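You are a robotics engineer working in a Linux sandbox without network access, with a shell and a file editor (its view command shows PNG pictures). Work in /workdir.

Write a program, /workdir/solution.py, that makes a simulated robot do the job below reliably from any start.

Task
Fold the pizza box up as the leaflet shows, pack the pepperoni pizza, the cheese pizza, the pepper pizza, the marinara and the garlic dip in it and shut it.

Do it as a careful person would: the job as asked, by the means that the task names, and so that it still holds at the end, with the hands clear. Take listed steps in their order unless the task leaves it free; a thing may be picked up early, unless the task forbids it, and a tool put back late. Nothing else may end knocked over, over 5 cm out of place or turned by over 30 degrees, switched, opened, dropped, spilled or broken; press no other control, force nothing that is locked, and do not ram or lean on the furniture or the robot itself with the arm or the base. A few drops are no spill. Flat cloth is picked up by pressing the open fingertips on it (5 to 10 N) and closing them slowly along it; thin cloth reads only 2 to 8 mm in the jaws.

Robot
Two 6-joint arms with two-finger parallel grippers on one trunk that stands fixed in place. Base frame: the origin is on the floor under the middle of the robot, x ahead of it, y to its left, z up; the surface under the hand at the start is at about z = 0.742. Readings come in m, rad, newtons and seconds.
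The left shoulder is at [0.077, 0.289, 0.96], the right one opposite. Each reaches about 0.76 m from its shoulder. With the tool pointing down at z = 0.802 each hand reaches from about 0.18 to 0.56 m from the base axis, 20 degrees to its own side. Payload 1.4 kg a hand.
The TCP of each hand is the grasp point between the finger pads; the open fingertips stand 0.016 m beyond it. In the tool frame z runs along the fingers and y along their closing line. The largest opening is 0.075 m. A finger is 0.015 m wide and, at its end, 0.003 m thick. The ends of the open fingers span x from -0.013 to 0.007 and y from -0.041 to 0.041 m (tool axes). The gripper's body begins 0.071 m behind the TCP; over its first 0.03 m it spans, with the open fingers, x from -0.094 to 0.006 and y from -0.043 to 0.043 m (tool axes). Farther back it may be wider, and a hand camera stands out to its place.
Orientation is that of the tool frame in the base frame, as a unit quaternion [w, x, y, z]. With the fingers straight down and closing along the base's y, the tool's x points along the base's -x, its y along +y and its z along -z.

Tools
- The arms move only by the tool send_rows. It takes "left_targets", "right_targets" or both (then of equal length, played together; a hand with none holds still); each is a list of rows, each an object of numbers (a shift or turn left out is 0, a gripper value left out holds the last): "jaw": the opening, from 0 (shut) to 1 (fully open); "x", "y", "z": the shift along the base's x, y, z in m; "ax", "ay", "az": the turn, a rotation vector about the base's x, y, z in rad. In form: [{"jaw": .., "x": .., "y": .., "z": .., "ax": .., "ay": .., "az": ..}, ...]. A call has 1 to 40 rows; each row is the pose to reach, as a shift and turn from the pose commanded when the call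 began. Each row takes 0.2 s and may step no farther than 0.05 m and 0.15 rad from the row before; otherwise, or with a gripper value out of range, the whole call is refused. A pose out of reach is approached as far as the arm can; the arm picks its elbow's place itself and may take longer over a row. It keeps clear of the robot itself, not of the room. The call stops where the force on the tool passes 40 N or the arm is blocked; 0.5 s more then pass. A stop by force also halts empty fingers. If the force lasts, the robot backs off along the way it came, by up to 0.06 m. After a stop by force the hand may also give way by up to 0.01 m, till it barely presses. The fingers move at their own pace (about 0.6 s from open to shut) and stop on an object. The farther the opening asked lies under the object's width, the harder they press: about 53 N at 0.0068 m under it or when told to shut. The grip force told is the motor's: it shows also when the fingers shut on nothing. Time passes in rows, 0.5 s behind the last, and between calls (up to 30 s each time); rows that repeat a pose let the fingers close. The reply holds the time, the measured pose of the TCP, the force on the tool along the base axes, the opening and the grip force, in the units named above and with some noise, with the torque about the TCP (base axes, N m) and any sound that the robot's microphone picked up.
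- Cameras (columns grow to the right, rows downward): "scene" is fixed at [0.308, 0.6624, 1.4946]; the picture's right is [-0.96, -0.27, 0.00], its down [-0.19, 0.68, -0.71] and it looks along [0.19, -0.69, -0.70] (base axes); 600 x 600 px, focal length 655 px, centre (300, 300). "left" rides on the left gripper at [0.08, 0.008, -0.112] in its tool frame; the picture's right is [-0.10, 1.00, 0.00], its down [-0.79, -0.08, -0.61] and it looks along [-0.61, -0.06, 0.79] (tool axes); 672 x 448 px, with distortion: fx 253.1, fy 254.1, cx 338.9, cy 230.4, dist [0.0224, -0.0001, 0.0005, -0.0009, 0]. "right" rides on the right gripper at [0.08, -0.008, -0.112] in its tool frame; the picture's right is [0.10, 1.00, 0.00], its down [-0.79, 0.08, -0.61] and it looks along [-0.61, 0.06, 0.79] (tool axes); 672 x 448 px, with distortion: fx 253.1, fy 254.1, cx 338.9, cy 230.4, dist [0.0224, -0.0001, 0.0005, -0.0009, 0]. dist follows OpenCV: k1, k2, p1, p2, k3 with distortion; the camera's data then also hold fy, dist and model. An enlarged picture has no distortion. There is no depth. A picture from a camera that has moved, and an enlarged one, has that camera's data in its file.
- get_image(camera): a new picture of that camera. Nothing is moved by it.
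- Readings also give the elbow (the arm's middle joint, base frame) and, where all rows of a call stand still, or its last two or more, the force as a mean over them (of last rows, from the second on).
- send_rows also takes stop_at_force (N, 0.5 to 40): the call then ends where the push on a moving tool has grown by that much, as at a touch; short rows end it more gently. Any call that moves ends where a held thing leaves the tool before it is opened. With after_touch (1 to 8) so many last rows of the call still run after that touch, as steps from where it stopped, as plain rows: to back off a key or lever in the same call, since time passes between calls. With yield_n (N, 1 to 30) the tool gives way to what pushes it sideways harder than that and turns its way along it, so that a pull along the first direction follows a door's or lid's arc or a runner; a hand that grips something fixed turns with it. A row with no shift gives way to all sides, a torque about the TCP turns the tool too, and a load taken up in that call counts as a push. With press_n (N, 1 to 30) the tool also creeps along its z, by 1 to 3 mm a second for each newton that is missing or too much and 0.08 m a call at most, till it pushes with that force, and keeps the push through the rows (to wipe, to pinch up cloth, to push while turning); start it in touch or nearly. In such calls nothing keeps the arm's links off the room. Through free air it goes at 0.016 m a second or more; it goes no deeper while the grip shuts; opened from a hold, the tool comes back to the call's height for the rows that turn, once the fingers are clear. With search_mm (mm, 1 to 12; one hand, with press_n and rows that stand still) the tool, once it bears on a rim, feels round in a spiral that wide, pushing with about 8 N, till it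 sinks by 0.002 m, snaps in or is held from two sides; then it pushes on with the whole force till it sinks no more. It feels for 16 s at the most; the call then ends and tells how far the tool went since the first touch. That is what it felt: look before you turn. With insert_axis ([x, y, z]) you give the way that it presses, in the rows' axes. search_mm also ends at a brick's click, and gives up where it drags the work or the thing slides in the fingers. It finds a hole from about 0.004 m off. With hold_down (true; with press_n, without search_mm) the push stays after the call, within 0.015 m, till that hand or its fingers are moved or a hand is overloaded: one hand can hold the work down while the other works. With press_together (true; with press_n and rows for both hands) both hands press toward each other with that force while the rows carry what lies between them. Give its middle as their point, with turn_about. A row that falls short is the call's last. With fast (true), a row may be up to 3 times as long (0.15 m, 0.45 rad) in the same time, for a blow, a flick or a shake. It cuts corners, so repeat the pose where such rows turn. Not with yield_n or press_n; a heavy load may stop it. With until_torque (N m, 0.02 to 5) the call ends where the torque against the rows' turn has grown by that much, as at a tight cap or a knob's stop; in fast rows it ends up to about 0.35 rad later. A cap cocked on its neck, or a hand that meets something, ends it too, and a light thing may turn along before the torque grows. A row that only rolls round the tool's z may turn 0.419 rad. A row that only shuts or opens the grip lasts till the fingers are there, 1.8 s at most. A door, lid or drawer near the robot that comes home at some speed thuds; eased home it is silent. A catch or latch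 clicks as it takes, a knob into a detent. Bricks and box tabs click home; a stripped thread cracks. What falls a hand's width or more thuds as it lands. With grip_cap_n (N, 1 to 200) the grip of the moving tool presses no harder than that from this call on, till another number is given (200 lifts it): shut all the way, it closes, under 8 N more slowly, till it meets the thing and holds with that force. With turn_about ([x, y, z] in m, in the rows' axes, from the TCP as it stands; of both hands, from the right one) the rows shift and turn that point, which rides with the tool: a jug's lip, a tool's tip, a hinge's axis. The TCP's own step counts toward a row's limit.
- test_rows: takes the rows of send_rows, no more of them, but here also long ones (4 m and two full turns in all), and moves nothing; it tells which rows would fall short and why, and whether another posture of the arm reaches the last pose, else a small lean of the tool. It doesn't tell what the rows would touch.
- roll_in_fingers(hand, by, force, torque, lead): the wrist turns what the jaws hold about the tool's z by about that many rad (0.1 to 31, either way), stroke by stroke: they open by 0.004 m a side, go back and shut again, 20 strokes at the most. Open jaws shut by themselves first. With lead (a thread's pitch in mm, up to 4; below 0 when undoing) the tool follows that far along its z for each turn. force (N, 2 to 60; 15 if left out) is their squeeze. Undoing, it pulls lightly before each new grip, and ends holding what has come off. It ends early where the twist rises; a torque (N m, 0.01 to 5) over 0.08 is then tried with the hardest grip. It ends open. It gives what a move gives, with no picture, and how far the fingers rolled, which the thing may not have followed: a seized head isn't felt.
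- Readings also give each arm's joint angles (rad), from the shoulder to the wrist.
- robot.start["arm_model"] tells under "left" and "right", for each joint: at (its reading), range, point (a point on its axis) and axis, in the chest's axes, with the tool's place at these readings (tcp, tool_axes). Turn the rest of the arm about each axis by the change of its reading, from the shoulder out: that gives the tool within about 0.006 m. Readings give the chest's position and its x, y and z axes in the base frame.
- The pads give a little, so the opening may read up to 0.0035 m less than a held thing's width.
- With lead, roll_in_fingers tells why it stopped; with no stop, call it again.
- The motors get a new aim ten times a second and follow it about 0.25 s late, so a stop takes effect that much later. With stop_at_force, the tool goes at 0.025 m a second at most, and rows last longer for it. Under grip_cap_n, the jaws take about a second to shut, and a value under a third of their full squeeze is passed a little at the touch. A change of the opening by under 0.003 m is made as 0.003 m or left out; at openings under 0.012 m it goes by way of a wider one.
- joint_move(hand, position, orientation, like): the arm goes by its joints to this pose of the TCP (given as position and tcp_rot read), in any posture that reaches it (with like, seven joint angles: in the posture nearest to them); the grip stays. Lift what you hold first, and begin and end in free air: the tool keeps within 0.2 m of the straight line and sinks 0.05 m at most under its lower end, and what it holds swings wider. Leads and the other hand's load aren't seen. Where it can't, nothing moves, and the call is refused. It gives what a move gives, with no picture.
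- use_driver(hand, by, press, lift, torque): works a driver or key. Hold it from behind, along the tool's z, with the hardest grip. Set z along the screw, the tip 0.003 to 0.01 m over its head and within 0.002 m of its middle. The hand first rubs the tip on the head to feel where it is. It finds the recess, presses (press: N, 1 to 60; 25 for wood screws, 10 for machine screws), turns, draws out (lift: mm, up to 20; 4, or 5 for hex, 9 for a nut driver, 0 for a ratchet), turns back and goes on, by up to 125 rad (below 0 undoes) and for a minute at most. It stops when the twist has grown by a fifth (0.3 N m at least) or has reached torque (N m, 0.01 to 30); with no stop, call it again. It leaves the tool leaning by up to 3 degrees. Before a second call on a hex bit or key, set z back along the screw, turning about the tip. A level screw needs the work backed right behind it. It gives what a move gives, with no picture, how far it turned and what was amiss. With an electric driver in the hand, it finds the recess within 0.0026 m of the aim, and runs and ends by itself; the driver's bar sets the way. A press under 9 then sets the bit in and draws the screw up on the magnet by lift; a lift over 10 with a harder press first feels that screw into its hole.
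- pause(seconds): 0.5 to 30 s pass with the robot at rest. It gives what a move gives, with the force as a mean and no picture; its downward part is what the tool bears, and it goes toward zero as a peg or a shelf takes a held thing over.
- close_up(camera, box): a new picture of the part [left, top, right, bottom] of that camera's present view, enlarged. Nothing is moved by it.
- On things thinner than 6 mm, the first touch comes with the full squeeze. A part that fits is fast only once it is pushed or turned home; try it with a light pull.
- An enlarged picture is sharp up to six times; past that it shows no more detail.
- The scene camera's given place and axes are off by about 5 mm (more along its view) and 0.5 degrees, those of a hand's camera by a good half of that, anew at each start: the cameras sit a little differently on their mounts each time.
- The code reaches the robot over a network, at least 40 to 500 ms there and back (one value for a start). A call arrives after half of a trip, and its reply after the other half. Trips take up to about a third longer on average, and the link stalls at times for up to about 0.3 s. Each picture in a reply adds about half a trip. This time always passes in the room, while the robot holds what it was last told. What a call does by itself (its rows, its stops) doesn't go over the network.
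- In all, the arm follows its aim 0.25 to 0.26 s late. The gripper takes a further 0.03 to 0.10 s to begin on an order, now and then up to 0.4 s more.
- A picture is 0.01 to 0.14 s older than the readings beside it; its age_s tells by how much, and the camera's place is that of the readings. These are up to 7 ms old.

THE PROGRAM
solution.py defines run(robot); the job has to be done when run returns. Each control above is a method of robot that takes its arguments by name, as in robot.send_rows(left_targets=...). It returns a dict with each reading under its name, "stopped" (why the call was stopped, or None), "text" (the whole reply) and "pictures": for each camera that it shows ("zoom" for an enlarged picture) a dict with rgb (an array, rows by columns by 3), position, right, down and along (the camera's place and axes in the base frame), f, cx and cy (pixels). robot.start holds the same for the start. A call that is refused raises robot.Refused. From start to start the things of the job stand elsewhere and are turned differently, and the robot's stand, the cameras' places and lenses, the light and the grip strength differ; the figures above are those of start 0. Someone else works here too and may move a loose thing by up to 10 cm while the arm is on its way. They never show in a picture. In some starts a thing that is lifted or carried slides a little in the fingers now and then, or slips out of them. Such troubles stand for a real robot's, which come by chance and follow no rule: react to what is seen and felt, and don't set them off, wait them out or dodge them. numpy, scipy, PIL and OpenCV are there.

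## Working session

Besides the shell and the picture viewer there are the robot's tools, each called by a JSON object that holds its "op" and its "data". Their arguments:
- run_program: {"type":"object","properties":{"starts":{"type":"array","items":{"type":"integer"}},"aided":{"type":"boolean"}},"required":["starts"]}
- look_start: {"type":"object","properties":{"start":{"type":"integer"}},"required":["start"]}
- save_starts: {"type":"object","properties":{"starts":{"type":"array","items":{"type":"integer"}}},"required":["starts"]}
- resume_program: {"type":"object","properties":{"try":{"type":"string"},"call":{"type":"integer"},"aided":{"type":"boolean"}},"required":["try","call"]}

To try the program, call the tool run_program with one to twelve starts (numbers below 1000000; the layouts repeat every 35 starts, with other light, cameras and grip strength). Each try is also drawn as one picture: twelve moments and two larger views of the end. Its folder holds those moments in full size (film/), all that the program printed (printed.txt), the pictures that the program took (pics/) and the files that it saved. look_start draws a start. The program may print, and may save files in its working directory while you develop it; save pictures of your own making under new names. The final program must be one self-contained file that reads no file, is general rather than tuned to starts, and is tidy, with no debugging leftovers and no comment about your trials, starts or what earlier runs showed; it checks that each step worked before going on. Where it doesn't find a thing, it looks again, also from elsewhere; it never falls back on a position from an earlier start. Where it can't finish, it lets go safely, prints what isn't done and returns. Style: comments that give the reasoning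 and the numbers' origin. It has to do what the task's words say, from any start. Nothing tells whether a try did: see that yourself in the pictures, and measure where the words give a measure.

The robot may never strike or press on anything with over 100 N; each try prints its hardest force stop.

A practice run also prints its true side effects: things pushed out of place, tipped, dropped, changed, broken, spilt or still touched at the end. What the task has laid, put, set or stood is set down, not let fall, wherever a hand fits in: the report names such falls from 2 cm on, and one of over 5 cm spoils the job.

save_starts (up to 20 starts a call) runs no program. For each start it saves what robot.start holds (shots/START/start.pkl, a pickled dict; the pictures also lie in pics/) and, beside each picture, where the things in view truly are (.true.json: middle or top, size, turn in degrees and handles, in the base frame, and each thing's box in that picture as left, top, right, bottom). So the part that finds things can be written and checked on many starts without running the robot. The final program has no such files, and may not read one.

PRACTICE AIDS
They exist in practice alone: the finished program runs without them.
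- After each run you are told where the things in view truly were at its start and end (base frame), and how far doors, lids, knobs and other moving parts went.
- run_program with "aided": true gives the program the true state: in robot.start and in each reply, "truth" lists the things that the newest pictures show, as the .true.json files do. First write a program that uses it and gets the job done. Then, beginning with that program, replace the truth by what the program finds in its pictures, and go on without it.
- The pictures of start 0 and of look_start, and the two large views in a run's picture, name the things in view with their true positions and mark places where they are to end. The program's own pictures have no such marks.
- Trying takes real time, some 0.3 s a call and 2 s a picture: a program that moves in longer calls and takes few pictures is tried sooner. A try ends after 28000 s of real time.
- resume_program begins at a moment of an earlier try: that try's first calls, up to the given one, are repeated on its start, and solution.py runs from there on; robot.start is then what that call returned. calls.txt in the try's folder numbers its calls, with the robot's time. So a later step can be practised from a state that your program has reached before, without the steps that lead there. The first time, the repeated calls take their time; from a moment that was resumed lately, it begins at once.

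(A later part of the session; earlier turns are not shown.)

```bash
cd /workdir && cat src/07_find.py src/08_motion.py
```

```text
# ---------------------------------------------------------------------------------------------
# Finding things on the table, in pictures redrawn as seen from above.
# ---------------------------------------------------------------------------------------------

def from_above(belief, view, xs, ys, height):
    """A view's colours over a level grid (rows along x), and where the robot doesn't hide them."""
    camera, _ = belief.camera(view)
    points = np.stack([*np.meshgrid(xs, ys, indexing="ij"), np.full((len(xs), len(ys)), height)], -1)
    local = apply(inverse(camera), points)
    pixels = view.project(local).astype(np.float32)
    coarse = points[::3, ::3]
    hidden = np.zeros(coarse.shape[:2], np.uint8)
    for frame, planes in belief.robot_solids(view.camera):
        hidden |= hides(frame, planes, camera[:3, 3], coarse.reshape(-1, 3), 3).reshape(hidden.shape)
    hidden = np.repeat(np.repeat(hidden, 3, 0), 3, 1)[:len(xs), :len(ys)]
    colours = cv2.remap(view.rgb, pixels, None, cv2.INTER_LINEAR).astype(np.float32)
    return colours, view.within(pixels) & (local[..., 2] > 25) & (hidden == 0)


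def find_box(belief, view):
    """Seek the box wherever the arms could work on it, and tell whether it was found.

    It is tried where its shape, as the camera would see it, best matches what is white.
    """
    step, height = 3.0, belief["box"][2]
    xs, ys = np.arange(-70, 930, step), np.arange(-750, 550, step)
    colours, seen = from_above(belief, view, xs, ys, height)
    green = colours[..., 1] - (colours[..., 0] + colours[..., 2]) / 2
    table = seen & (green > 0.06 * colours[..., 1]) & (colours[..., 1] >= colours[..., 0])
    level = np.median(colours[table].min(1)) if table.any() else 120
    white = seen & ~table & (colours.min(2) > level) & (colours.min(2) > 0.75 * colours.max(2))
    evidence = np.float32(white) - np.float32(seen & ~white) * np.where(table, 1, 0.3).astype(np.float32)
    eye = belief.camera(view)[0][:3, 3] - belief["box"][:3]
    origin, places = np.array([90, 115]), []
    for yaw in range(-60, 61, 3):
        shape = np.zeros((215, 210), np.uint8)
        for name, frame in panel_poses(belief.angles).items():
            corners = apply(frame, [(x, y, 0) for x, y in PANELS[name][3]]) @ rz(yaw).T
            corners = (eye + (corners - eye) * eye[2] / (eye[2] - corners[:, 2:]))[:, :2] / step + origin
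            cv2.fillConvexPoly(shape, np.int32(corners[:, ::-1].round()), 1)
        # Card inside the outline and none in a band of 2 cm round it.
        template = 2 * np.float32(shape) - cv2.dilate(shape, np.ones((15, 15)))
        _, score, _, (column, row) = cv2.minMaxLoc(cv2.matchTemplate(evidence, template, cv2.TM_CCORR))
        places.append((score, xs[row + origin[0]], ys[column + origin[1]], yaw))
    state, covariance, tried = belief.state, belief.covariance, []
    for _, *place in sorted(places, reverse=True):
        if len(tried) < 3 and all(np.abs(np.subtract(place, other) * (1, 1, 2)).max() > 12 for other in tried):
            tried.append(place)
            belief.state, belief.covariance = state.copy(), covariance.copy()
            belief.state[belief.part["box"][[0, 1, 5]]] = place
            belief.box_may_slide(10)
            if belief.see_box(view, 0.7):
                return True
    belief.state, belief.covariance = state, covariance
    return False
# ---------------------------------------------------------------------------------------------
# Moving. The joints are springs with friction, so the command has to lead the wanted path by
# the friction's dead band, and a push is made by leading it farther still.
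# ---------------------------------------------------------------------------------------------

OPEN = 75.0
DOWN = np.diag([-1.0, 1.0, -1.0])    # fingers down, closing along y, camera toward the robot
DEAD_BAND = np.radians([0.26, 0.62, 0.56, 0.37, 0.3, 0.41])    # lag of each joint in free moves
STIFFNESS = np.array([80.0, 80, 80, 10, 10, 10])               # N m per rad
LONGEST_LEAD = np.radians(21)    # a joint that lags by 30 degrees counts as blocked
OTHER = {"left": "right", "right": "left"}
# Spots of the blank where one hand may pin it to the table while the other one works.
ON_BASE = mirrored([(-25, 35), (5, 30), (20, 35), (30, 35), (28, 18)])
ANYWHERE = mirrored([(-150, 70), (-105, 75), (0, 30), (105, 70), (170, 105), (235, 105)])

# One pose on a path: the tool's true pose, the opening, the fingertips' push (N) and twist (N m),
# whether the jaws squeeze what holds them that far apart, and the crease angles that differ by then.
NO_PUSH = np.zeros(6)
Step = namedtuple("Step", "tool gap push squeeze folds", defaults=[NO_PUSH, False, {}])


def fingers_at(frame, point, rotation=np.eye(3), gap=0.0, push=(0, 0, 0), **more):
    """The step that has the middle of the fingertips at a point of a frame, turned from straight down."""
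    return Step(frame @ pose(point, rotation @ DOWN) @ pose(-TIP), gap, np.r_[frame[:3, :3] @ push, 0, 0, 0], **more)


def leaning(bearing, lean):
    """The turn that swings the fingertips from straight down toward a bearing."""
    return rz(bearing) @ ry(-lean) @ rz(-bearing)


def drawn_back(step, distance):
    return step._replace(tool=step.tool @ pose((0, 0, -distance)), push=NO_PUSH)


def raised(step, height):
    return step._replace(tool=pose((0, 0, height)) @ step.tool, push=NO_PUSH)


def bearing_on(step, point, force):
    """The step with a push and twist that amount to this force at a point of what is held."""
    return step._replace(push=np.r_[force, np.cross(point - apply(step.tool, TIP), force) / 1000])


def blend(first, last, share):
    return last._replace(tool=between(first.tool, last.tool, share), gap=first.gap + share * (last.gap - first.gap),
                         push=first.push + share * (last.push - first.push))


def rows_between(first, last, speed):
    """How many rows of 0.2 s it takes; a radian counts as 200 mm and a newton as 2 mm."""
    way = max(np.linalg.norm(last.tool[:3, 3] - first.tool[:3, 3]), abs(last.gap - first.gap) / 2,
              200 * np.linalg.norm(rotvec(last.tool[:3, :3] @ first.tool[:3, :3].T)),
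              2 * np.linalg.norm(last.push - first.push))
    return max(1, int(np.ceil(way / min(0.2 * speed, 28))))


class Trouble(Exception):
    """A step of the job didn't work."""


class Arm:
    """Turns paths of the true tool into the rows of one hand."""

    def __init__(self, hand, belief):
        self.hand, self.belief, self.chain = hand, belief, belief.chains[hand]
        self.step = Step(belief.tool(hand), belief.gap(hand))
        self.take_over()

    def take_over(self):
        """Go on from where the arm is."""
        self.command = read_pose(self.belief.reading, self.hand)
        self.joints = self.belief.joints(self.hand)
        self.heading = np.zeros(6)    # from -1 to 1: the way that each joint last went
        self.step = self.step._replace(tool=self.belief.tool(self.hand), push=NO_PUSH)

    def aimed(self):
        """The present step, with the tool where the newest calibration puts it."""
        return self.step._replace(tool=self.belief.tool_at(self.hand, self.joints), folds={})

    def advance(self, step):
        """The pose to command for the next step."""
        joints = self.belief.joints_for(self.hand, step.tool)
        self.heading = np.clip(self.heading + (joints - self.joints) / np.radians(0.15), -1, 1)
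        self.joints, self.step = joints, step
        tool, points, axes = self.chain.forward(joints)
        torque = np.cross(axes, apply(tool, TIP) - points) @ step.push[:3] / 1000 + axes @ step.push[3:]
        lead = torque / STIFFNESS
        lead /= max(1, np.abs(lead).max() / LONGEST_LEAD)
        return self.chain.forward(self.chain.within(joints + self.heading * DEAD_BAND + lead))[0]

    def error(self):
        """From the joints to where they should be."""
        return self.joints - self.belief.joints(self.hand)

    def amend(self, share):
        """The robot doesn't tell its command, and changes it where a row falls short: infer it from the error."""
        self.command = self.chain.forward(self.chain.solve(self.command) - share * self.error())[0]

    def lag(self):
        """From the fingertips to where they should be."""
        return apply(self.step.tool, TIP) - apply(self.belief.tool(self.hand), TIP)

    def push_for(self, shift):
        """The push that bends the arm by this much at the fingertips."""
        tool, points, axes = self.chain.forward(self.joints)
        levers = np.cross(axes, apply(tool, TIP) - points)
        return np.linalg.solve(levers.T / STIFFNESS @ levers / 1000 + 0.5 * np.eye(3), shift)

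    def rows(self, steps):
        origin, rows = self.command, []
        for step in steps:
            target = self.advance(step)
            size = max(np.linalg.norm(target[:3, 3] - self.command[:3, 3]) / 49,    # a row's limits
                       np.linalg.norm(rotvec(target[:3, :3] @ self.command[:3, :3].T)) / 0.148)
            self.command = between(self.command, target, 1 / max(size, 1))
            values = np.r_[(self.command[:3, 3] - origin[:3, 3]) / 1000, rotvec(self.command[:3, :3] @ origin[:3, :3].T),
                           0 if step.squeeze else np.clip(step.gap / OPEN, 0, 1)]
            rows.append(dict(zip(("x", "y", "z", "ax", "ay", "az", "jaw"), values.tolist())))
        return rows


class Planner:
    """Rates the paths of one hand by the room that they leave."""

    # The robot refuses to bring a hand nearer to its trunk than this.
    TRUNK = staticmethod(distance_to([(np.eye(4), block((-200, -450, 0), (168, 450, 868)))]
                                     + [(pose((60, y, 0)), block((-85, -85, 0), (85, 85, 1020))) for y in (300, -300)]))

    def __init__(self, cell, hand, touching=(), other_joints=(None,)):
        self.belief, self.hand, self.chain = cell.belief, hand, cell.belief.chains[hand]
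        self.other = distance_to([part for joints in other_joints for part in self.belief.arm_solids(OTHER[hand], joints)])
        self.clutter = distance_to(cell.clutter)
        self.apart = np.array([name not in touching for name in PANELS])
        self.boxes, self.postures = {}, {}

    def joints(self, step):
        key = step.tool.tobytes()
        if key not in self.postures:
            self.postures[key] = self.belief.joints_for(self.hand, step.tool)
        return self.postures[key]

    def card(self, folds):
        """The distance to the panels that are not to be touched, and the points of their edges."""
        key = tuple((name, np.asarray(value).tobytes()) for name, value in folds.items())
        if key not in self.boxes:
            solids = itertools.compress(zip(self.belief.panels(folds).values(), PANEL_SOLIDS), self.apart)
            self.boxes[key] = distance_to(list(solids)), self.belief.edges(folds)[self.apart[EDGE_PANEL]]
        return self.boxes[key]

    def cost(self, step, wanted=5.0):
        """0 where there is room on all sides; it grows with the square of what is lacking."""
        joints = self.joints(step)
        local = hand_points(step.gap)
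        points = apply(step.tool, local)
        _, _, elbow, wrist, motor, _ = self.chain.forward(joints)[1]
        links = np.r_[np.linspace(elbow, wrist, 6), [motor]]
        robot = min(self.TRUNK(points), self.TRUNK(links) - 45, self.other(points) - 15, self.other(links) - 60)
        to_panels, edges = self.card(step.folds)
        card = min(to_panels(points), to_panels(links) - 38, distance_to(hand_solids(step.tool, step.gap))(edges))
        table = points[local[:, 2] < -10, 2].min() - self.belief["box"][2]
        shortfalls = (wanted - card, wanted - table, (15 - robot) / 5, 3 * (2 - robot), (wanted - self.clutter(points)) / 4)
        return np.sum(np.maximum(shortfalls, 0) ** 2)

    def best(self, options, wanted=5.0, gather=max):
        """Of (dislike, steps, result), the least sum of dislike and the steps' cost, and its result."""
        ranked = []
        for dislike, steps, result in options:
            room = np.inf
            for step in (steps[0], *steps[:0:-1]):
                if room > 1.5:
                    room = min(room, self.chain.room(self.joints(step)))
            if room > 1.5:
                ranked.append((dislike + max(8 - room, 0) ** 2 / 4, steps, result))
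        least, chosen = np.inf, None
        for dislike, steps, result in sorted(ranked, key=lambda entry: entry[0]):
            worst = 0
            for step in steps:
                if dislike + worst < least:
                    worst = gather((worst, self.cost(step, wanted)))
            if dislike + worst < least:
                least, chosen = dislike + worst, result
        return least, chosen


class Cell:
    """The robot with what it knows of the table."""

    TABLE_GUESS = 742.0    # from the task; the true height is found by the cameras
    TOO_TIGHT = 100.0      # the cost of a path that cuts 5 mm into the card

    def __init__(self, robot):
        self.robot = robot
        self.belief = Belief(robot.start, {hand: Chain(robot.start, hand) for hand in HANDS})
        self.belief.state[self.belief.part["box"][:3]] = 380, 0, self.TABLE_GUESS    # the middle of the arms' reach
        self.arms = {hand: Arm(hand, self.belief) for hand in HANDS}
        self.scene = View("scene", robot.start["pictures"]["scene"])
        self.clicks, self.last_moved = 0, None
        self.lane = None    # the blank's first pose: the strip of table along it is known to be clear

    @property
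    def clutter(self):
        """Beside the lane lie other things, none taller than the box's walls."""
        return [(self.lane, block((-300, y, -50), (500, y + 500, height))) for y, height in ((165, 30), (-655, 50))]

    def call(self, control, **arguments):
        reply = self.belief.reading = getattr(self.robot, control)(**arguments)
        self.clicks += " ".join(re.findall(r"heard:.*", reply["text"])).count("click")
        return reply

    def move(self, hand, steps, speed=120, rest=0, **options):
        """Take a hand through a list of steps at about this speed (mm/s), then rest so many rows."""
        arm, fine, self.last_moved = self.arms[hand], [], hand
        for first, last in zip([arm.aimed(), *steps], steps):
            count = rows_between(first, last, speed)
            fine += [blend(first, last, (row + 1) / count) for row in range(count)]
        fine += fine[-1:] * rest
        if min(arm.chain.room(self.belief.joints_for(hand, step.tool)) for step in fine) < -3:
            raise Trouble(f"a path is out of the {hand} arm's reach")
        while fine:
            rows = arm.rows(fine[:40])
            reply = self.call("send_rows", **{hand + "_targets": rows}, **options)
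            done = len(rows)
            if reply["stopped"]:
                arm.take_over()
                row = re.search(r"row (\d+)", reply["stopped"])
                # Card that turns between the jaws lets them close, which the robot takes for a loss.
                if not (row and "left the tool" in reply["stopped"]):
                    raise Trouble(reply["stopped"])
                done = max(1, int(row[1]))
            elif f"row {done}:" in reply["text"]:
                arm.amend(1)
            fine = fine[done:]

    def settle(self, hand, steps, speed=60):
        """Go to each of these steps in free air as exactly as the joints' friction allows."""
        arm = self.arms[hand]
        for step in steps:
            self.move(hand, [step], speed, rest=1)
            for _ in range(4):
                askew = rotvec(step.tool[:3, :3] @ self.belief.tool(hand)[:3, :3].T)
                if np.linalg.norm(arm.lag()) < 2.5 and np.linalg.norm(askew) < np.radians(0.7):
                    break
                arm.amend(0.6)
                self.move(hand, [step], rest=1)

    def work(self, hand, steps, stride=6, most=12, **options):
        """Go through steps against an unknown resistance, adding the push that the lag calls for."""
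        arm, extra = self.arms[hand], np.zeros(6)
        for first, last in zip([arm.aimed(), *steps], steps):
            count = int(np.ceil(np.linalg.norm(last.tool[:3, 3] - first.tool[:3, 3]) / stride + 0.1))
            for row in range(count):
                step = blend(first, last, (row + 1) / count)
                for _ in range(3):
                    self.move(hand, [step._replace(push=step.push + extra)], speed=50, **options)
                    extra[:3] += 0.7 * arm.push_for(arm.lag())
                    extra *= most / max(np.linalg.norm(extra), most)
                    if np.linalg.norm(arm.lag()) < 4:
                        break
            show(self,hand,f'work {arm.step.push[:3]}')    # DEV

    def go(self, hand, goal):
        """Take a hand through free air, along its joints, leaning the arm back as far as is needed."""
        arm, belief = self.arms[hand], self.belief
        first, last = arm.joints, belief.joints_for(hand, goal.tool)
        options = []
        for lift, spread in itertools.product((0, 6, 12, 20, 30, 42), (0, 20)):
            swerve = np.radians([-spread, -lift, 0, 0, 0, 0])
            corners = [first, first + swerve * (0, 1, 1, 1, 1, 1), (first + last) / 2 + swerve,
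                       last + swerve * (0, 1, 1, 1, 1, 1), last]
            path = [joints for a, b in zip(corners, corners[1:])
                    for joints in np.linspace(a, b, 1 + int(np.ceil(np.linalg.norm((b - a) * (2, 2, 2, 1, 1, 1)) / 0.1)))[1:]]
            steps = [goal._replace(tool=belief.tool_at(hand, joints), folds={}) for joints in path[:-1]] + [goal]
            options.append((0.1 * (lift + spread), steps, steps[::-3][::-1]))
        _, steps = Planner(self, hand).best(options, wanted=15, gather=sum)
        if steps is None:
            raise Trouble(f"the {hand} arm finds no way")
        self.move(hand, steps, rest=1)
        arm.amend(1 if np.abs(arm.error()).max() > np.radians(1) else 0.3)

    def parking(self, hand):
        side = 1 if hand == "left" else -1
        return fingers_at(np.eye(4), (330, side * 380, self.TABLE_GUESS + 170), ry(-15), gap=40)

    def lift_off(self, hand):
        step = self.arms[hand].aimed()
        self.move(hand, [raised(step, 0), raised(step, 65)], speed=70)

    def park(self, hand):
        step, goal = self.arms[hand].aimed(), self.parking(hand)
        if step.push.any():    # it holds the box for the other hand, which came last and goes first
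            self.park(OTHER[hand])
            self.lift_off(hand)
        if np.linalg.norm(step.tool[:3, 3] - goal.tool[:3, 3]) > 40:
            self.go(hand, goal)

    def let_go(self):
        """After trouble: ease off, open up and back away, the holding hand last."""
        for hand in sorted(HANDS, key=lambda hand: hand != self.last_moved):
            self.arms[hand].take_over()
            step = self.arms[hand].aimed()
            if apply(step.tool, TIP)[2] < self.belief["box"][2] + 120:
                step = step._replace(gap=min(self.belief.gap(hand) + 25 * step.squeeze, OPEN), squeeze=False)
                with contextlib.suppress(Trouble):
                    self.move(hand, [step, drawn_back(step, 60)], speed=50)

    def pressing(self, spot, rotation):
        """The step that pins the box to the table, with shut fingers on this spot of it."""
        step = fingers_at(self.belief.box, spot, rotation, push=(0, 0, -20))
        height = apply(self.belief.box, spot)[2] + CARD / 2 - apply(step.tool, hand_points(0))[:, 2].min()
        return step._replace(tool=raised(step, height).tool)

    def choose_hold(self, hand, spots, work):
        """The cost and the best way to pin the box down, clear of the steps of the other hand's work."""
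        belief, options = self.belief, []
        frames = panel_poses(belief.angles)
        level = [name for name, frame in frames.items()
                 if np.abs(apply(frame, [(x, y, 0) for x, y in PANELS[name][3]])[:, 2]).max() < 6]
        spots = [apply(frames[name], (*spot, 0)) for spot in spots for name in level if outside(name, np.array(spot)) < 0]
        for spot, bearing, lean, heading in itertools.product(spots, range(-150, 151, 30), (15, 30, 45, 58), range(-180, 180, 45)):
            make = partial(self.pressing, spot, rz(bearing) @ ry(-lean) @ rz(heading))
            step = make()
            options.append((lean / 20, [raised(step, 65), *(step._replace(folds=other.folds) for other in work[::3])], make))
        return Planner(self, hand, level, [belief.joints_for(OTHER[hand], step.tool) for step in work[::3]]).best(options, 10)

    def choose(self, options, touching=(), hands=HANDS, held=()):
        """The cost, hand and path that are best, the other hand being parked or holding the box down.

        The options are (dislike, function that makes a path's parts from the present belief),
        in one list for both hands or in a list for each.
        """
        found = []
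        for hand in hands:
            paths = [(dislike, sum(make(), []), make) for dislike, make in (options[hand] if hand in options else options)]
            parked = self.belief.joints_for(OTHER[hand], self.parking(OTHER[hand]).tool)
            cost, make = Planner(self, hand, touching, [parked]).best(paths)
            more, hold = self.choose_hold(OTHER[hand], held, sum(make(), [])) if held and make else (0, None)
            found.append((cost + more, hand, make, hold))
        return min(found, key=lambda entry: entry[0])

    def reach_for(self, options, touching=(), hands=HANDS, held=()):
        """Go to the start of the best path and look. Gives the hand and the function that makes the path."""
        unmoved = False
        for _ in range(4):
            cost, hand, make, hold = self.choose(options, touching, hands, held)
            if cost > self.TOO_TIGHT:
                raise Trouble("no arm can get there")
            note('chose',hand,f'{cost:.1f}',make.func.__name__,brief(make.args[1:]),hold and hold.args[0])    # DEV
            place, other = self.belief["box"][:2], OTHER[hand]
            self.park(hand if hold else other)
            there = not hold or self.arrive(other, raised(hold(), 65), place, unmoved)
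            if hold and there:
                self.move(other, [raised(hold(), 0), hold()], speed=50)
            if there and self.arrive(hand, make()[0][0], place, unmoved):
                return hand, make
            self.belief.box_may_slide(8)
            self.inspect(hand)
            unmoved = np.linalg.norm(self.belief["box"][:2] - place) < 8
        raise Trouble("the box doesn't stay in its place")

    def arrive(self, hand, step, place, if_unseen):
        """Go to a step near the box, and tell whether the box is still in its place."""
        self.go(hand, step)
        self.belief.box_may_slide(2)
        if not self.belief.see_box(self.picture(hand), 0.6):
            return if_unseen
        return np.linalg.norm(self.belief["box"][:2] - place) < 8

    def check_pinch(self, hand):
        if not 1 < self.belief.gap(hand) < 9:
            raise Trouble(f"the {hand} hand has missed the card")

    def wait(self, seconds):
        while seconds > 0:
            self.call("pause", seconds=float(np.clip(seconds, 0.5, 30)))
            seconds -= 30

    def picture(self, camera):
        return View(camera, self.robot.get_image(camera=camera)["pictures"][camera])

    def close_up(self, point, radius):
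        """The scene camera's enlarged picture of a ball round a point."""
        scene = self.scene
        local = apply(inverse(scene.stated), point)
        half = min(scene.focal[0] * radius / local[2], scene.size[0] / 2)
        middle = np.clip(scene.project(local), half, scene.size - half)
        box = [int(value) for value in (*(middle - half), *(middle + half))]
        return View("scene", self.robot.close_up(camera="scene", box=box)["pictures"]["zoom"])

    def view_of(self, hand, point, distance, heading):
        """A hand camera's picture of a point, from as steeply above as the arm allows."""
        # The point is to show in the half of the picture that the gripper leaves free.
        camera, sight, options = (80, 0, -112), ry(-24)[:, 2], []
        for twist, bearing, lean in itertools.product(range(-90, 91, 30), range(-180, 180, 45), (5, 18, 32, 48)):
            rotation = leaning(bearing, lean) @ rz(twist) @ DOWN
            step = Step(pose(point - rotation @ (distance * sight + camera), rotation), OPEN)
            options.append((6 * np.arccos(-rotation[2] @ sight) + abs(twist - heading) / 20, [step], step))
        _, step = Planner(self, hand).best(options, wanted=20)
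        if step is None:
            raise Trouble(f"the {hand} hand finds no place to look from")
        self.go(hand, step)
        return self.picture(hand)

    def inspect(self, hand):
        """Look at the box from one place after another, till all its creases are known."""
        belief = self.belief
        self.park(OTHER[hand])
        for _ in range(2):
            seen = False
            for heading in (90, 0, -60, 40):
                points = belief.edges({})
                view = self.view_of(hand, (points.min(0) + points.max(0)) / 2, 290, heading)
                seen |= belief.see_box(view) or not seen and find_box(belief, view)
                if seen and not belief.vague():
                    break
            if seen:
                return
            self.park(hand)
            find_box(belief, self.picture("scene"))
        raise Trouble("the box isn't to be found")

    def tip(self, hand, finger=0):
        """Where a fingertip is in the box's frame."""
        tip = TIP + (0, finger * self.belief.gap(hand) / 2, 0)
        return apply(inverse(self.belief.box) @ self.belief.tool(hand), tip)
```

```bash
cd /workdir && cat src/09_fold.py src/10_front.py
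```

```text
# ---------------------------------------------------------------------------------------------
# Moving the box about by a side wall. The wrists bend little, so each part of the job needs the
# box at its own distance.
# ---------------------------------------------------------------------------------------------

Grip = namedtuple("Grip", "along radius slant flip depth skew")


def pinch_step(belief, name, grip, folds, skew=0.0, spare=0.0):
    """The hand on a panel, with the creases at these angles.

    The fingers cross the panel's edge at (along, radius) of its crease's frame and reach that
    depth over it, slanted in its plane from square to the crease. With a skew the panel stands
    across the jaws: its edge on the outer pad, and the inner fingertip on its face.
    """
    frame = (belief.panels(folds)[name] @ crease_frame(name, grip.along)
             @ pose((0, grip.radius, -CARD / 2), rx(skew - 90) @ ry(grip.slant)))
    gap = grip.depth * cos(grip.slant) * np.tan(np.radians(skew)) + CARD / cos(skew)
    return fingers_at(frame, (0, -gap / 2, -grip.depth), rz(grip.flip), min(gap + spare, OPEN),
                      squeeze=not spare, folds=folds)


def spaced(first, last, spacing=15):
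    return np.linspace(first, last, 2 + int(abs(last - first) / spacing))


def carry_path(belief, wall, grip, stages):
    """Hold the box by a wall and take it through these poses and crease angles."""
    around = pinch_step(belief, wall, grip, {}, spare=20)
    held = [pinch_step(belief, wall, grip, stage) for stage in [{}, *stages]]
    free = pinch_step(belief, wall, grip, stages[-1], spare=20)
    return [drawn_back(around, grip.depth + 20), around], held, [free, drawn_back(free, grip.depth + 20)]


def take_wall(cell, options):
    """Pinch a side wall. Gives the hand and the rest of the best of these carrying paths."""
    hand, make = cell.reach_for(options, touching=HANDS)
    near, held, leave = make()
    cell.move(hand, near, speed=60)
    cell.move(hand, held[:1], rest=4, grip_cap_n=50)
    cell.check_pinch(hand)
    return hand, held[1:], leave


def slide_path(belief, wall, grip, goal):
    return carry_path(belief, wall, grip, [{"box": between(belief.box, goal, share)} for share in (0.5, 1)])


def slide_options(belief, goal):
    """The hand grips toward the back, where the middle of the box's weight lies."""
    return [(abs(along - 40) / 30 + abs(slant) / 15, partial(slide_path, belief, wall, Grip(s * along, WALL, slant, flip, 23, 0), goal))
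            for (wall, s), along, slant, flip in itertools.product(zip(HANDS, (1, -1)), (0, -35, 35), (0, -15, 15, -30, 30), (0, 180))
            if belief[wall] > 60]


def slide_box(cell, goal):
    hand, held, leave = take_wall(cell, slide_options(cell.belief, goal))
    cell.move(hand, held, speed=80)
    cell.work(hand, held[-1:], most=4)
    cell.move(hand, leave, speed=80)
    cell.belief.put_box(goal)
    cell.belief.box_may_slide(6)
    cell.inspect(hand)


def in_lane(cell, x, yaw=None, left=0):
    """A pose of the box on its first line or to the left of it, with its middle this far ahead of the robot."""
    place = cell.lane @ pose(((x - cell.lane[0, 3]) / cell.lane[0, 0], left, 0))
    return pose((*place[:2, 3], cell.belief["box"][2]), place[:3, :3] if yaw is None else rz(yaw))


def make_room(cell, places, rate, leeway=40):
    """Slide the box to the place that a task rates best. The first is preferred, and so is staying within its leeway."""
    belief, here = cell.belief, cell.belief.box
    least, best = np.inf, here
    for place in [here, *places]:
        cost = 10 * np.linalg.norm(place[:2, 3] - places[0][:2, 3]) / leeway + 10 * (place is not here)
        if cost < least:
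            belief.put_box(place)
            cost += rate()[0]
            belief.put_box(here)
        if cost < least and place is not here:
            cost += cell.choose(slide_options(belief, place), HANDS)[0]
        if cost < least:
            least, best = cost, place
    if best is not here:
        slide_box(cell, best)


def approach(cell, distance, leeway, *task, **more):
    """Bring the box to about this distance, or to wherever a task has room, and reach for it."""
    places = [in_lane(cell, distance + share * leeway) for share in (0, -0.5, 0.5, -1, 1, 1.5)]
    make_room(cell, places, partial(cell.choose, *task, **more), leeway)
    return cell.reach_for(*task, **more)


# ---------------------------------------------------------------------------------------------
# Folding. A crease takes about 0.15 N m. Pushed with a fingertip, that bends the soft arm by
# centimetres; turned in a pinch, by a degree. So flaps are pinched wherever the wrist allows.
# ---------------------------------------------------------------------------------------------

KEPT = 0.6       # the share of a bend that a crease keeps ...
SETTING = 30     # ... when it has been held for so many seconds
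FARTHEST = 155   # a crease bends no farther


def prise_path(belief, name, tilt, along, lean, flip, dip):
    """One fingertip pins the blank, the other pad catches a flap's edge, and the hand tips over.

    The outer tip first dips to the table, which is a card's thickness or 2.3 degrees lower. Card slips at
    0.4 of its load, so the arm pushes inward to share the squeeze between the pinning tip and the table.
    """
    frame, width = belief.box @ crease_frame(name, along), width_of(name)
    gap, spare, force = OPEN - 1, 5, 28
    pin = np.array([0, spare + width - gap, CARD / 2 + 5.5 * sin(abs(lean))])

    def step(angle, span, down=0, inward=0):
        step = fingers_at(frame, pin + rx(angle) @ (0, span / 2, 0), rx(angle) @ ry(lean) @ rz(flip), span)
        return bearing_on(step, apply(frame, pin + (0, 12 * (angle < 0), 0)), frame[:3, :3] @ (0, -inward, -down))

    def gripping(angle, inward):
        span = -pin[1] * cos(angle) + np.sqrt(width ** 2 - (pin[1] * sin(angle)) ** 2)
        return step(angle, span, force, inward)._replace(gap=span - 18)

    over, free = step(-dip, gap), step(tilt, gap)
    lift = [gripping(share * tilt, 6.5 - 2 * share) for share in (0, 0.5, 1)]
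    return ([raised(over, 25), raised(over, 8)], [over, step(-dip, gap, force)], [gripping(-dip, 8.5)], lift,
            [step(tilt, gap, force), free, raised(free, 25)])


def prise(cell, name, places, distance, dip):
    """Bend a flap that lies flat far enough for a finger to get at its edge."""
    belief = cell.belief
    options = [(abs(along) / 30 + abs(lean), partial(prise_path, belief, name, 27, along, lean, flip, dip))
               for along, lean, flip in itertools.product(places, (0, -12, 12), (0, 180))]
    hand, make = approach(cell, *distance, options, touching=(name, PANELS[name][0]))
    near, down, catch, lift, leave = make()
    cell.settle(hand, near[1:])
    cell.move(hand, down, speed=50)
    cell.move(hand, catch, rest=2, grip_cap_n=19)
    show(cell,hand,'caught')    # DEV
    cell.move(hand, lift, speed=70)
    cell.wait(SETTING)
    show(cell,hand,'lifted')    # DEV
    cell.move(hand, leave[:1], speed=20, rest=2)
    cell.move(hand, leave[1:], speed=80)
    belief.box_may_slide(6)
    belief.assume(name, 22, 10)
    cell.inspect(hand)


def fold_path(belief, name, grip, farthest, others, weight_at=None):
    first, final = belief[name], KEPT * farthest

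    def step(angle, skew=0.0):
        step = pinch_step(belief, name, grip, {**others, name: angle}, skew)
        return step if weight_at is None else bearing_on(step, apply(belief.box, weight_at), (0, 0, -4))

    around = pinch_step(belief, name, grip, {}, grip.skew, 18)
    shut = pinch_step(belief, name, grip, {}, grip.skew)
    upright = [step(first + grip.skew - skew, skew) for skew in spaced(grip.skew, 0)[1:]]
    over = [step(angle) for angle in spaced(first + grip.skew, farthest)[1:]]
    last = max(final, first + grip.skew)
    back = [step(angle) for angle in spaced(farthest, last)[1:]]
    free = pinch_step(belief, name, grip, {**others, name: final}, last - final, 30)
    return ([drawn_back(around, grip.depth + 20), around], [shut] + upright, over,
            back + [raised(back[-1], 0), free, drawn_back(free, grip.depth + 20)])


def fold(cell, name, hand, make, grip_force, hold=SETTING):
    """Pinch a flap, bend it beyond its place and hold it while the crease sets."""
    belief = cell.belief
    near, upright, over, leave = make()
    cell.settle(hand, near)
    cell.move(hand, upright[:1], rest=2, grip_cap_n=25)
    cell.move(hand, upright[1:], speed=50, rest=2)
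    cell.check_pinch(hand)
    cell.move(hand, over, speed=90, grip_cap_n=grip_force)
    show(cell,hand,'over')    # DEV
    cell.wait(hold)
    cell.move(hand, leave, speed=90)
    belief.box_may_slide(6)
    for crease, angle in leave[-1].folds.items():
        belief.assume(crease, angle, 10 if carries(name, crease) else 3)
    cell.inspect(hand)


def fold_flap(cell, name, farthest, attempt):
    """Fold a side wall or one of the lid's flaps, which has to lie well within reach for that."""
    belief, width = cell.belief, width_of(name)
    places = np.array((0, -1, 1, -2, 2)) * (20 if "flap" in name else 25)
    distance = (400, 80) if name in HANDS else (252, 20)
    for _ in range(2):
        if width * sin(belief[name]) < 14:
            # The wrist's true tilt is uncertain by a degree, so each attempt tries another.
            prise(cell, name, places, distance, (3.3 if name == "lip" else 4.1) + (0, -0.9, 0.9)[attempt % 3])
    if width * sin(belief[name]) < 12:
        return
    ears = {ear: -22 for ear in CREASES if PANELS[ear][0] == name}    # they meet the blank and bend back
    options = []
    for along, slant, flip, lean, less in itertools.product(places, (0, -15, 15, -28, 28), (0, 180), (0, 8, -8), (0, 3, 6)):
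        depth = max(min(width * sin(belief[name]) - 2, 20) - less, 10)
        grip = Grip(along, width, slant, flip, depth, max(0, 90 - lean - belief[name]))
        options.append((abs(along) / 30 + abs(slant) / 8 + abs(lean) / 8 + less, partial(fold_path, belief, name, grip, farthest, ears)))
    fold(cell, name, *approach(cell, *distance, options, [name]), 40)


def fold_ear(cell, name, farthest, attempt):
    """Turn an ear in by its upper edge; where the wrist can't turn that far, a part of the way."""
    belief, wall = cell.belief, PANELS[name][0]
    up = np.sign(crease_frame(name)[1, 0] * crease_frame(name)[1, 3])    # the way along the crease to the top edge
    options = [(abs(slant) / 8 + less / 3,
                partial(fold_path, belief, name, Grip(up * 22, 40, up * 90 + slant, flip, 23, 0), farthest + 3 * attempt - less,
                        {wall: 88}, crease_frame(wall)[:3, 3]))
               for slant, flip, less in itertools.product((0, -15, 15), (0, 180), (0, 10, 25, 45, 60, 75, 88))
               if KEPT * (farthest - less) > belief[name] + 12 or less == 0]
    fold(cell, name, *approach(cell, 400, 60, options, [name, wall], held=ANYWHERE), 45)


def tipped(box, crease, angle):
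    """The box's pose when it is tipped over one of the base's creases."""
    frame = crease_frame(crease)
    return box @ about(frame[:3, 3], -np.radians(angle) * frame[:3, 0])


def tip_path(belief, wall, grip, crease, farthest):
    first, final = belief[crease], 0.5 * farthest
    stages = [{"box": tipped(belief.box, crease, angle), crease: max(angle, first)} for angle in spaced(0, farthest)[1:]]
    stages += [{"box": tipped(belief.box, crease, angle), crease: max(angle, final)} for angle in spaced(farthest, 0)[1:]]
    return carry_path(belief, wall, grip, stages)


def tip_box(cell, crease, farthest, distance, hold):
    """Tip the box by a side wall, so that the table bends the panels beyond a crease."""
    belief = cell.belief
    options = [(abs(along) / 30 + abs(slant) / 15 + less,
                partial(tip_path, belief, wall, Grip(along, WALL, slant, flip, 28, 0), crease, farthest - less))
               for wall, along, slant, flip, less in itertools.product(HANDS, (0, -35, 35), (0, -15, 15, -30, 30, -48, 48), (0, 180), (0, 10, 20))]
    make_room(cell, [in_lane(cell, distance + more) for more in (0, -30, 30)], partial(cell.choose, options, HANDS))
    hand, held, leave = take_wall(cell, options)
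    cell.move(hand, held[:len(held) // 2], speed=80)
    show(cell,hand,'tipped');snap(cell,r=250)    # DEV
    cell.wait(hold)
    cell.move(hand, held[len(held) // 2:] + leave, speed=80)
    belief.box_may_slide(8)
    for name in belief.row_of(crease):
        belief.loosen(name, 3)
    belief.assume(crease, leave[-1].folds[crease], 10)
    cell.inspect(hand)


# ---------------------------------------------------------------------------------------------
# The front wall, which rolls over the front ears and locks into the base.
# ---------------------------------------------------------------------------------------------

def hook_inner_wall(cell):
    """Stand the inner wall up; its crease is the weakest of the three, so it takes the whole bend."""
    belief = cell.belief
    skew = max(0, 90 - belief["front"] - belief["top"] - belief["inner"])
    options = [(abs(along) / 15 + abs(slant) / 10 + less / 4,
                partial(fold_path, belief, "inner", Grip(along, width_of("inner"), slant, flip, 17 / cos(slant), skew), 95 - less, {"front": belief["front"]}))
               for along, slant, flip, less in itertools.product((0, -15, 15), (0, -15, 15, -28, 28), (0, 180), (0, 10, 20))]
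    fold(cell, "inner", *approach(cell, 420, 20, options, ["inner"]), 25, hold=0)


Poise = namedtuple("Poise", "along lean slant flip")


def push_step(belief, name, poise, folds, width, overlap, gap, force):
    """The outer finger, or both when shut, behind a panel and reaching so far in from its edge."""
    panel = belief.panels(folds)[name] @ crease_frame(name, poise.along)
    rotation = (belief.box @ crease_frame(name))[:3, :3] @ rx(poise.lean)
    _, radial, inward = panel[:3, :3].T
    _, outward, up = rotation.T
    # A panel that overhangs the fingertip bears on the finger with its edge.
    point = apply(panel, (0, width, -CARD / 2)) - overlap * (up if up @ inward > 0 else radial)
    frame = pose(point + outward * (-gap / 2 if gap else 3), rotation)
    step = fingers_at(frame, (0, 0, 0), ry(poise.slant) @ rz(poise.flip), gap, folds=folds)
    sunk = belief["box"][2] - CARD / 2 - apply(step.tool, hand_points(gap))[:, 2].min()
    # Part of the push goes toward the crease, so that a slip takes the finger away from the edge.
    return raised(step, max(sunk, 0))._replace(push=np.r_[force * (inward - 0.5 * radial), 0, 0, 0])


def drawn_out(belief, name, step, distance):
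    """The step moved level, away from a crease of the flat blank."""
    return step._replace(tool=pose(distance * (belief.box @ crease_frame(name))[:3, 1]) @ step.tool, push=NO_PUSH)


def double_path(belief, name, poise, farthest, others):
    final = {**others, name: farthest}
    stages = [{crease: belief[crease] + share * (angle - belief[crease]) for crease, angle in final.items()}
              for share in np.linspace(0, 1, 7)]
    over = [push_step(belief, name, poise, folds, width_of(name), 16, 0, 3) for folds in stages]
    behind = drawn_out(belief, name, over[0], 12)
    press = bearing_on(over[-1], apply(over[-1].tool, TIP), (0, 0, -6))
    return [raised(behind, 35), behind], over, [press], [raised(step, 6) for step in over[:2:-1]] + [raised(over[3], 45)]


def double_over(cell, name, poises, others):
    """Push a standing flap right over onto its neighbour, so that it rests beyond the square."""
    belief = cell.belief
    options = [(abs(poise.along) / 15 + abs(poise.slant) / 10 + abs(poise.lean + 10) / 10,
                partial(double_path, belief, name, poise, 162, others)) for poise in poises]
    hand, make = approach(cell, 420, 30, options, [name, PANELS[name][0], *others], held=ANYWHERE)
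    near, over, press, leave = make()
    cell.move(hand, near, speed=60)
    cell.work(hand, over, stride=9)
    cell.move(hand, press, rest=2)
    cell.wait(SETTING)
    show(cell,hand,'doubled')    # DEV
    cell.move(hand, leave, speed=80)
    belief.box_may_slide(4)
    belief.assume(name, 95, 10)
    for crease in others:
        belief.assume(crease, 4, 4)
    cell.inspect(hand)


def roll_path(belief, poise):
    ridge = width_of("front") + width_of("top")

    def lifting(angle, lean, gap=OPEN - 1):
        return push_step(belief, "front", poise._replace(lean=lean), {"front": angle}, ridge, 14, gap, 4)

    def pressing(angles, lean, force, **more):
        """The finger on the lid's side presses the inner wall down; the other one backs the front wall."""
        folds = dict(zip(("front", "top", "inner"), angles))
        panels = panel_poses({**belief.angles, **folds})
        point = apply(panels["inner"], (-132.5 - 35, poise.along, -CARD / 2))
        corners = apply(panels["top"], [(-125.8, poise.along, -CARD / 2), (-132.5, poise.along, -CARD / 2)])
        across = ry(lean)[:, 0]
        gap = ((point - corners) @ across).max()
        return fingers_at(belief.box, point - across * gap / 2, ry(lean) @ rx(-poise.slant) @ rz(90 + poise.flip), gap,
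                          (0, 0, -force), folds=folds, **more)

    rise = [lifting(angle, poise.lean) for angle in spaced(belief["front"], 86)]
    behind = drawn_out(belief, "front", rise[0], 10)
    over = [lifting(87, -26), lifting(87, -26, 42)]
    down = [pressing((85, 10, 106), -8, 4), pressing((87, 10, 120), 0, 4), pressing((89, 20, 126), 0, 4)]
    shut = pressing((90, 57, 123), 0, 0, squeeze=True)
    return ([drawn_back(behind, 65), behind], rise + over + down,
            [bearing_on(raised(shut, 6), apply(shut.tool, TIP), (0, 0, -12))])


def ridge_path(belief, y, slant, lean):
    step = fingers_at(belief.box, (-70.5, y, WALL + 4), rx(slant) @ ry(lean))
    return ([raised(step, 25), raised(step, 4)],
            [bearing_on(step, apply(step.tool, TIP), belief.box[:3, :3] @ (0.15, 0, -1) * force) for force in (8, 24, 33)])


def lock_front(cell, holder, shut):
    """Press the rolled wall down with the other hand till its tabs click, and tell whether they did."""
    belief, hand, s = cell.belief, OTHER[holder], 1 if holder == "right" else -1
    paths = [(abs(y - 55) / 15 + slant / 10 + lean / 5, partial(ridge_path, belief, s * y, -s * slant, -lean))
             for y, slant, lean in itertools.product((55, 70), (0, 10, 20, 30, 40), (0, 8))]
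    cost, make = Planner(cell, hand, ("top", "inner", "front")).best((dislike, make()[0], make) for dislike, make in paths)
    if cost > cell.TOO_TIGHT:
        raise Trouble("no arm can press the front wall down")
    note('ridge',cost,make.args[1:])    # DEV
    cell.lift_off(hand)
    cell.arrive(hand, make()[0][0], belief["box"][:2], True)
    near, (touch, firm, hard) = make()
    cell.move(hand, near + [touch], speed=40, rest=2)
    clicks, loose = cell.clicks, raised(shut, 0)._replace(squeeze=False)
    # Squeezing brings the tabs over their slots but also jams them, so the jaws are set to just
    # over three cards' thickness. Should the tabs miss, the jaws work them to and fro.
    for gap, press in ((9.5, firm), (9.5, hard), (4, hard), (10, hard), (4, hard), (16, hard)):
        if cell.clicks < clicks + 2:
            cell.move(holder, [loose._replace(gap=gap)], rest=3)
            cell.move(hand, [press], speed=40, rest=12)
            show(cell,hand,f'press {gap}')    # DEV
    # The tabs hold by friction alone and click before they are quite home.
    cell.move(holder, [loose._replace(gap=12)], rest=3)
    cell.move(hand, [hard], speed=40)
    cell.wait(SETTING)
    show(cell,hand,'home')    # DEV
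    cell.move(hand, near[::-1], speed=60)
    return cell.clicks > clicks


def roll_front(cell):
    belief = cell.belief
    options = [(abs(y) / 15 + abs(slant - 38) / 4 + (lean + 24) / 4, partial(roll_path, belief, Poise(y, lean, slant, flip)))
               for y, lean, slant, flip in itertools.product((0, -8, 8), (-24, -16, -8), (30, 38, 45), (0, 180))]
    hand, make = approach(cell, 420, 30, options, ("inner", "top", "front"), ["left"], held=ON_BASE)
    near, roll, [shut] = make()
    cell.move(hand, near, speed=60)
    cell.work(hand, roll, stride=10, most=18, grip_cap_n=45)
    cell.move(hand, [shut], speed=40, rest=10)
    show(cell,hand,'shut')    # DEV
    if not 5 < belief.gap(hand) < 16:
        raise Trouble("the front wall hasn't rolled over")
    for name, angle in {**shut.folds, "left front ear": 90, "right front ear": 90, "left": 89, "right": 89}.items():
        belief.assume(name, angle, 1)
    locked = lock_front(cell, hand, shut)
    free = raised(shut, 0)._replace(gap=25 if locked else OPEN - 1, squeeze=False)
    cell.move(hand, [free, drawn_back(free, 65)], speed=60)
    for name, angle in zip(("front", "top", "inner"), (89.5, 82, 97) if locked else (52, 31, 89)):
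        belief.assume(name, angle, 0.5 if locked else 5)
    if locked:
        belief.locked = {"front", "top", "inner", "left", "right", "left front ear", "right front ear"}
    cell.inspect(hand)


def fold_front(cell, attempt):
    """Take the front wall on from whatever state it is in."""
    belief = cell.belief

    def bend():
        return belief["top"] + belief["inner"]

    if belief["front"] + bend() < 15:
        tip_box(cell, "front", 70, 400, 0)
    if bend() < 30:
        hook_inner_wall(cell)
    if 30 <= bend() < 82:
        poises = [Poise(*values) for values in itertools.product((0, -15, 15), (0, -10, -20), (0, -15, 15, -30, 30), (0, 180))]
        double_over(cell, "inner", poises, {"front": 3, "top": 6})
    if bend() >= 82:
        roll_front(cell)
```

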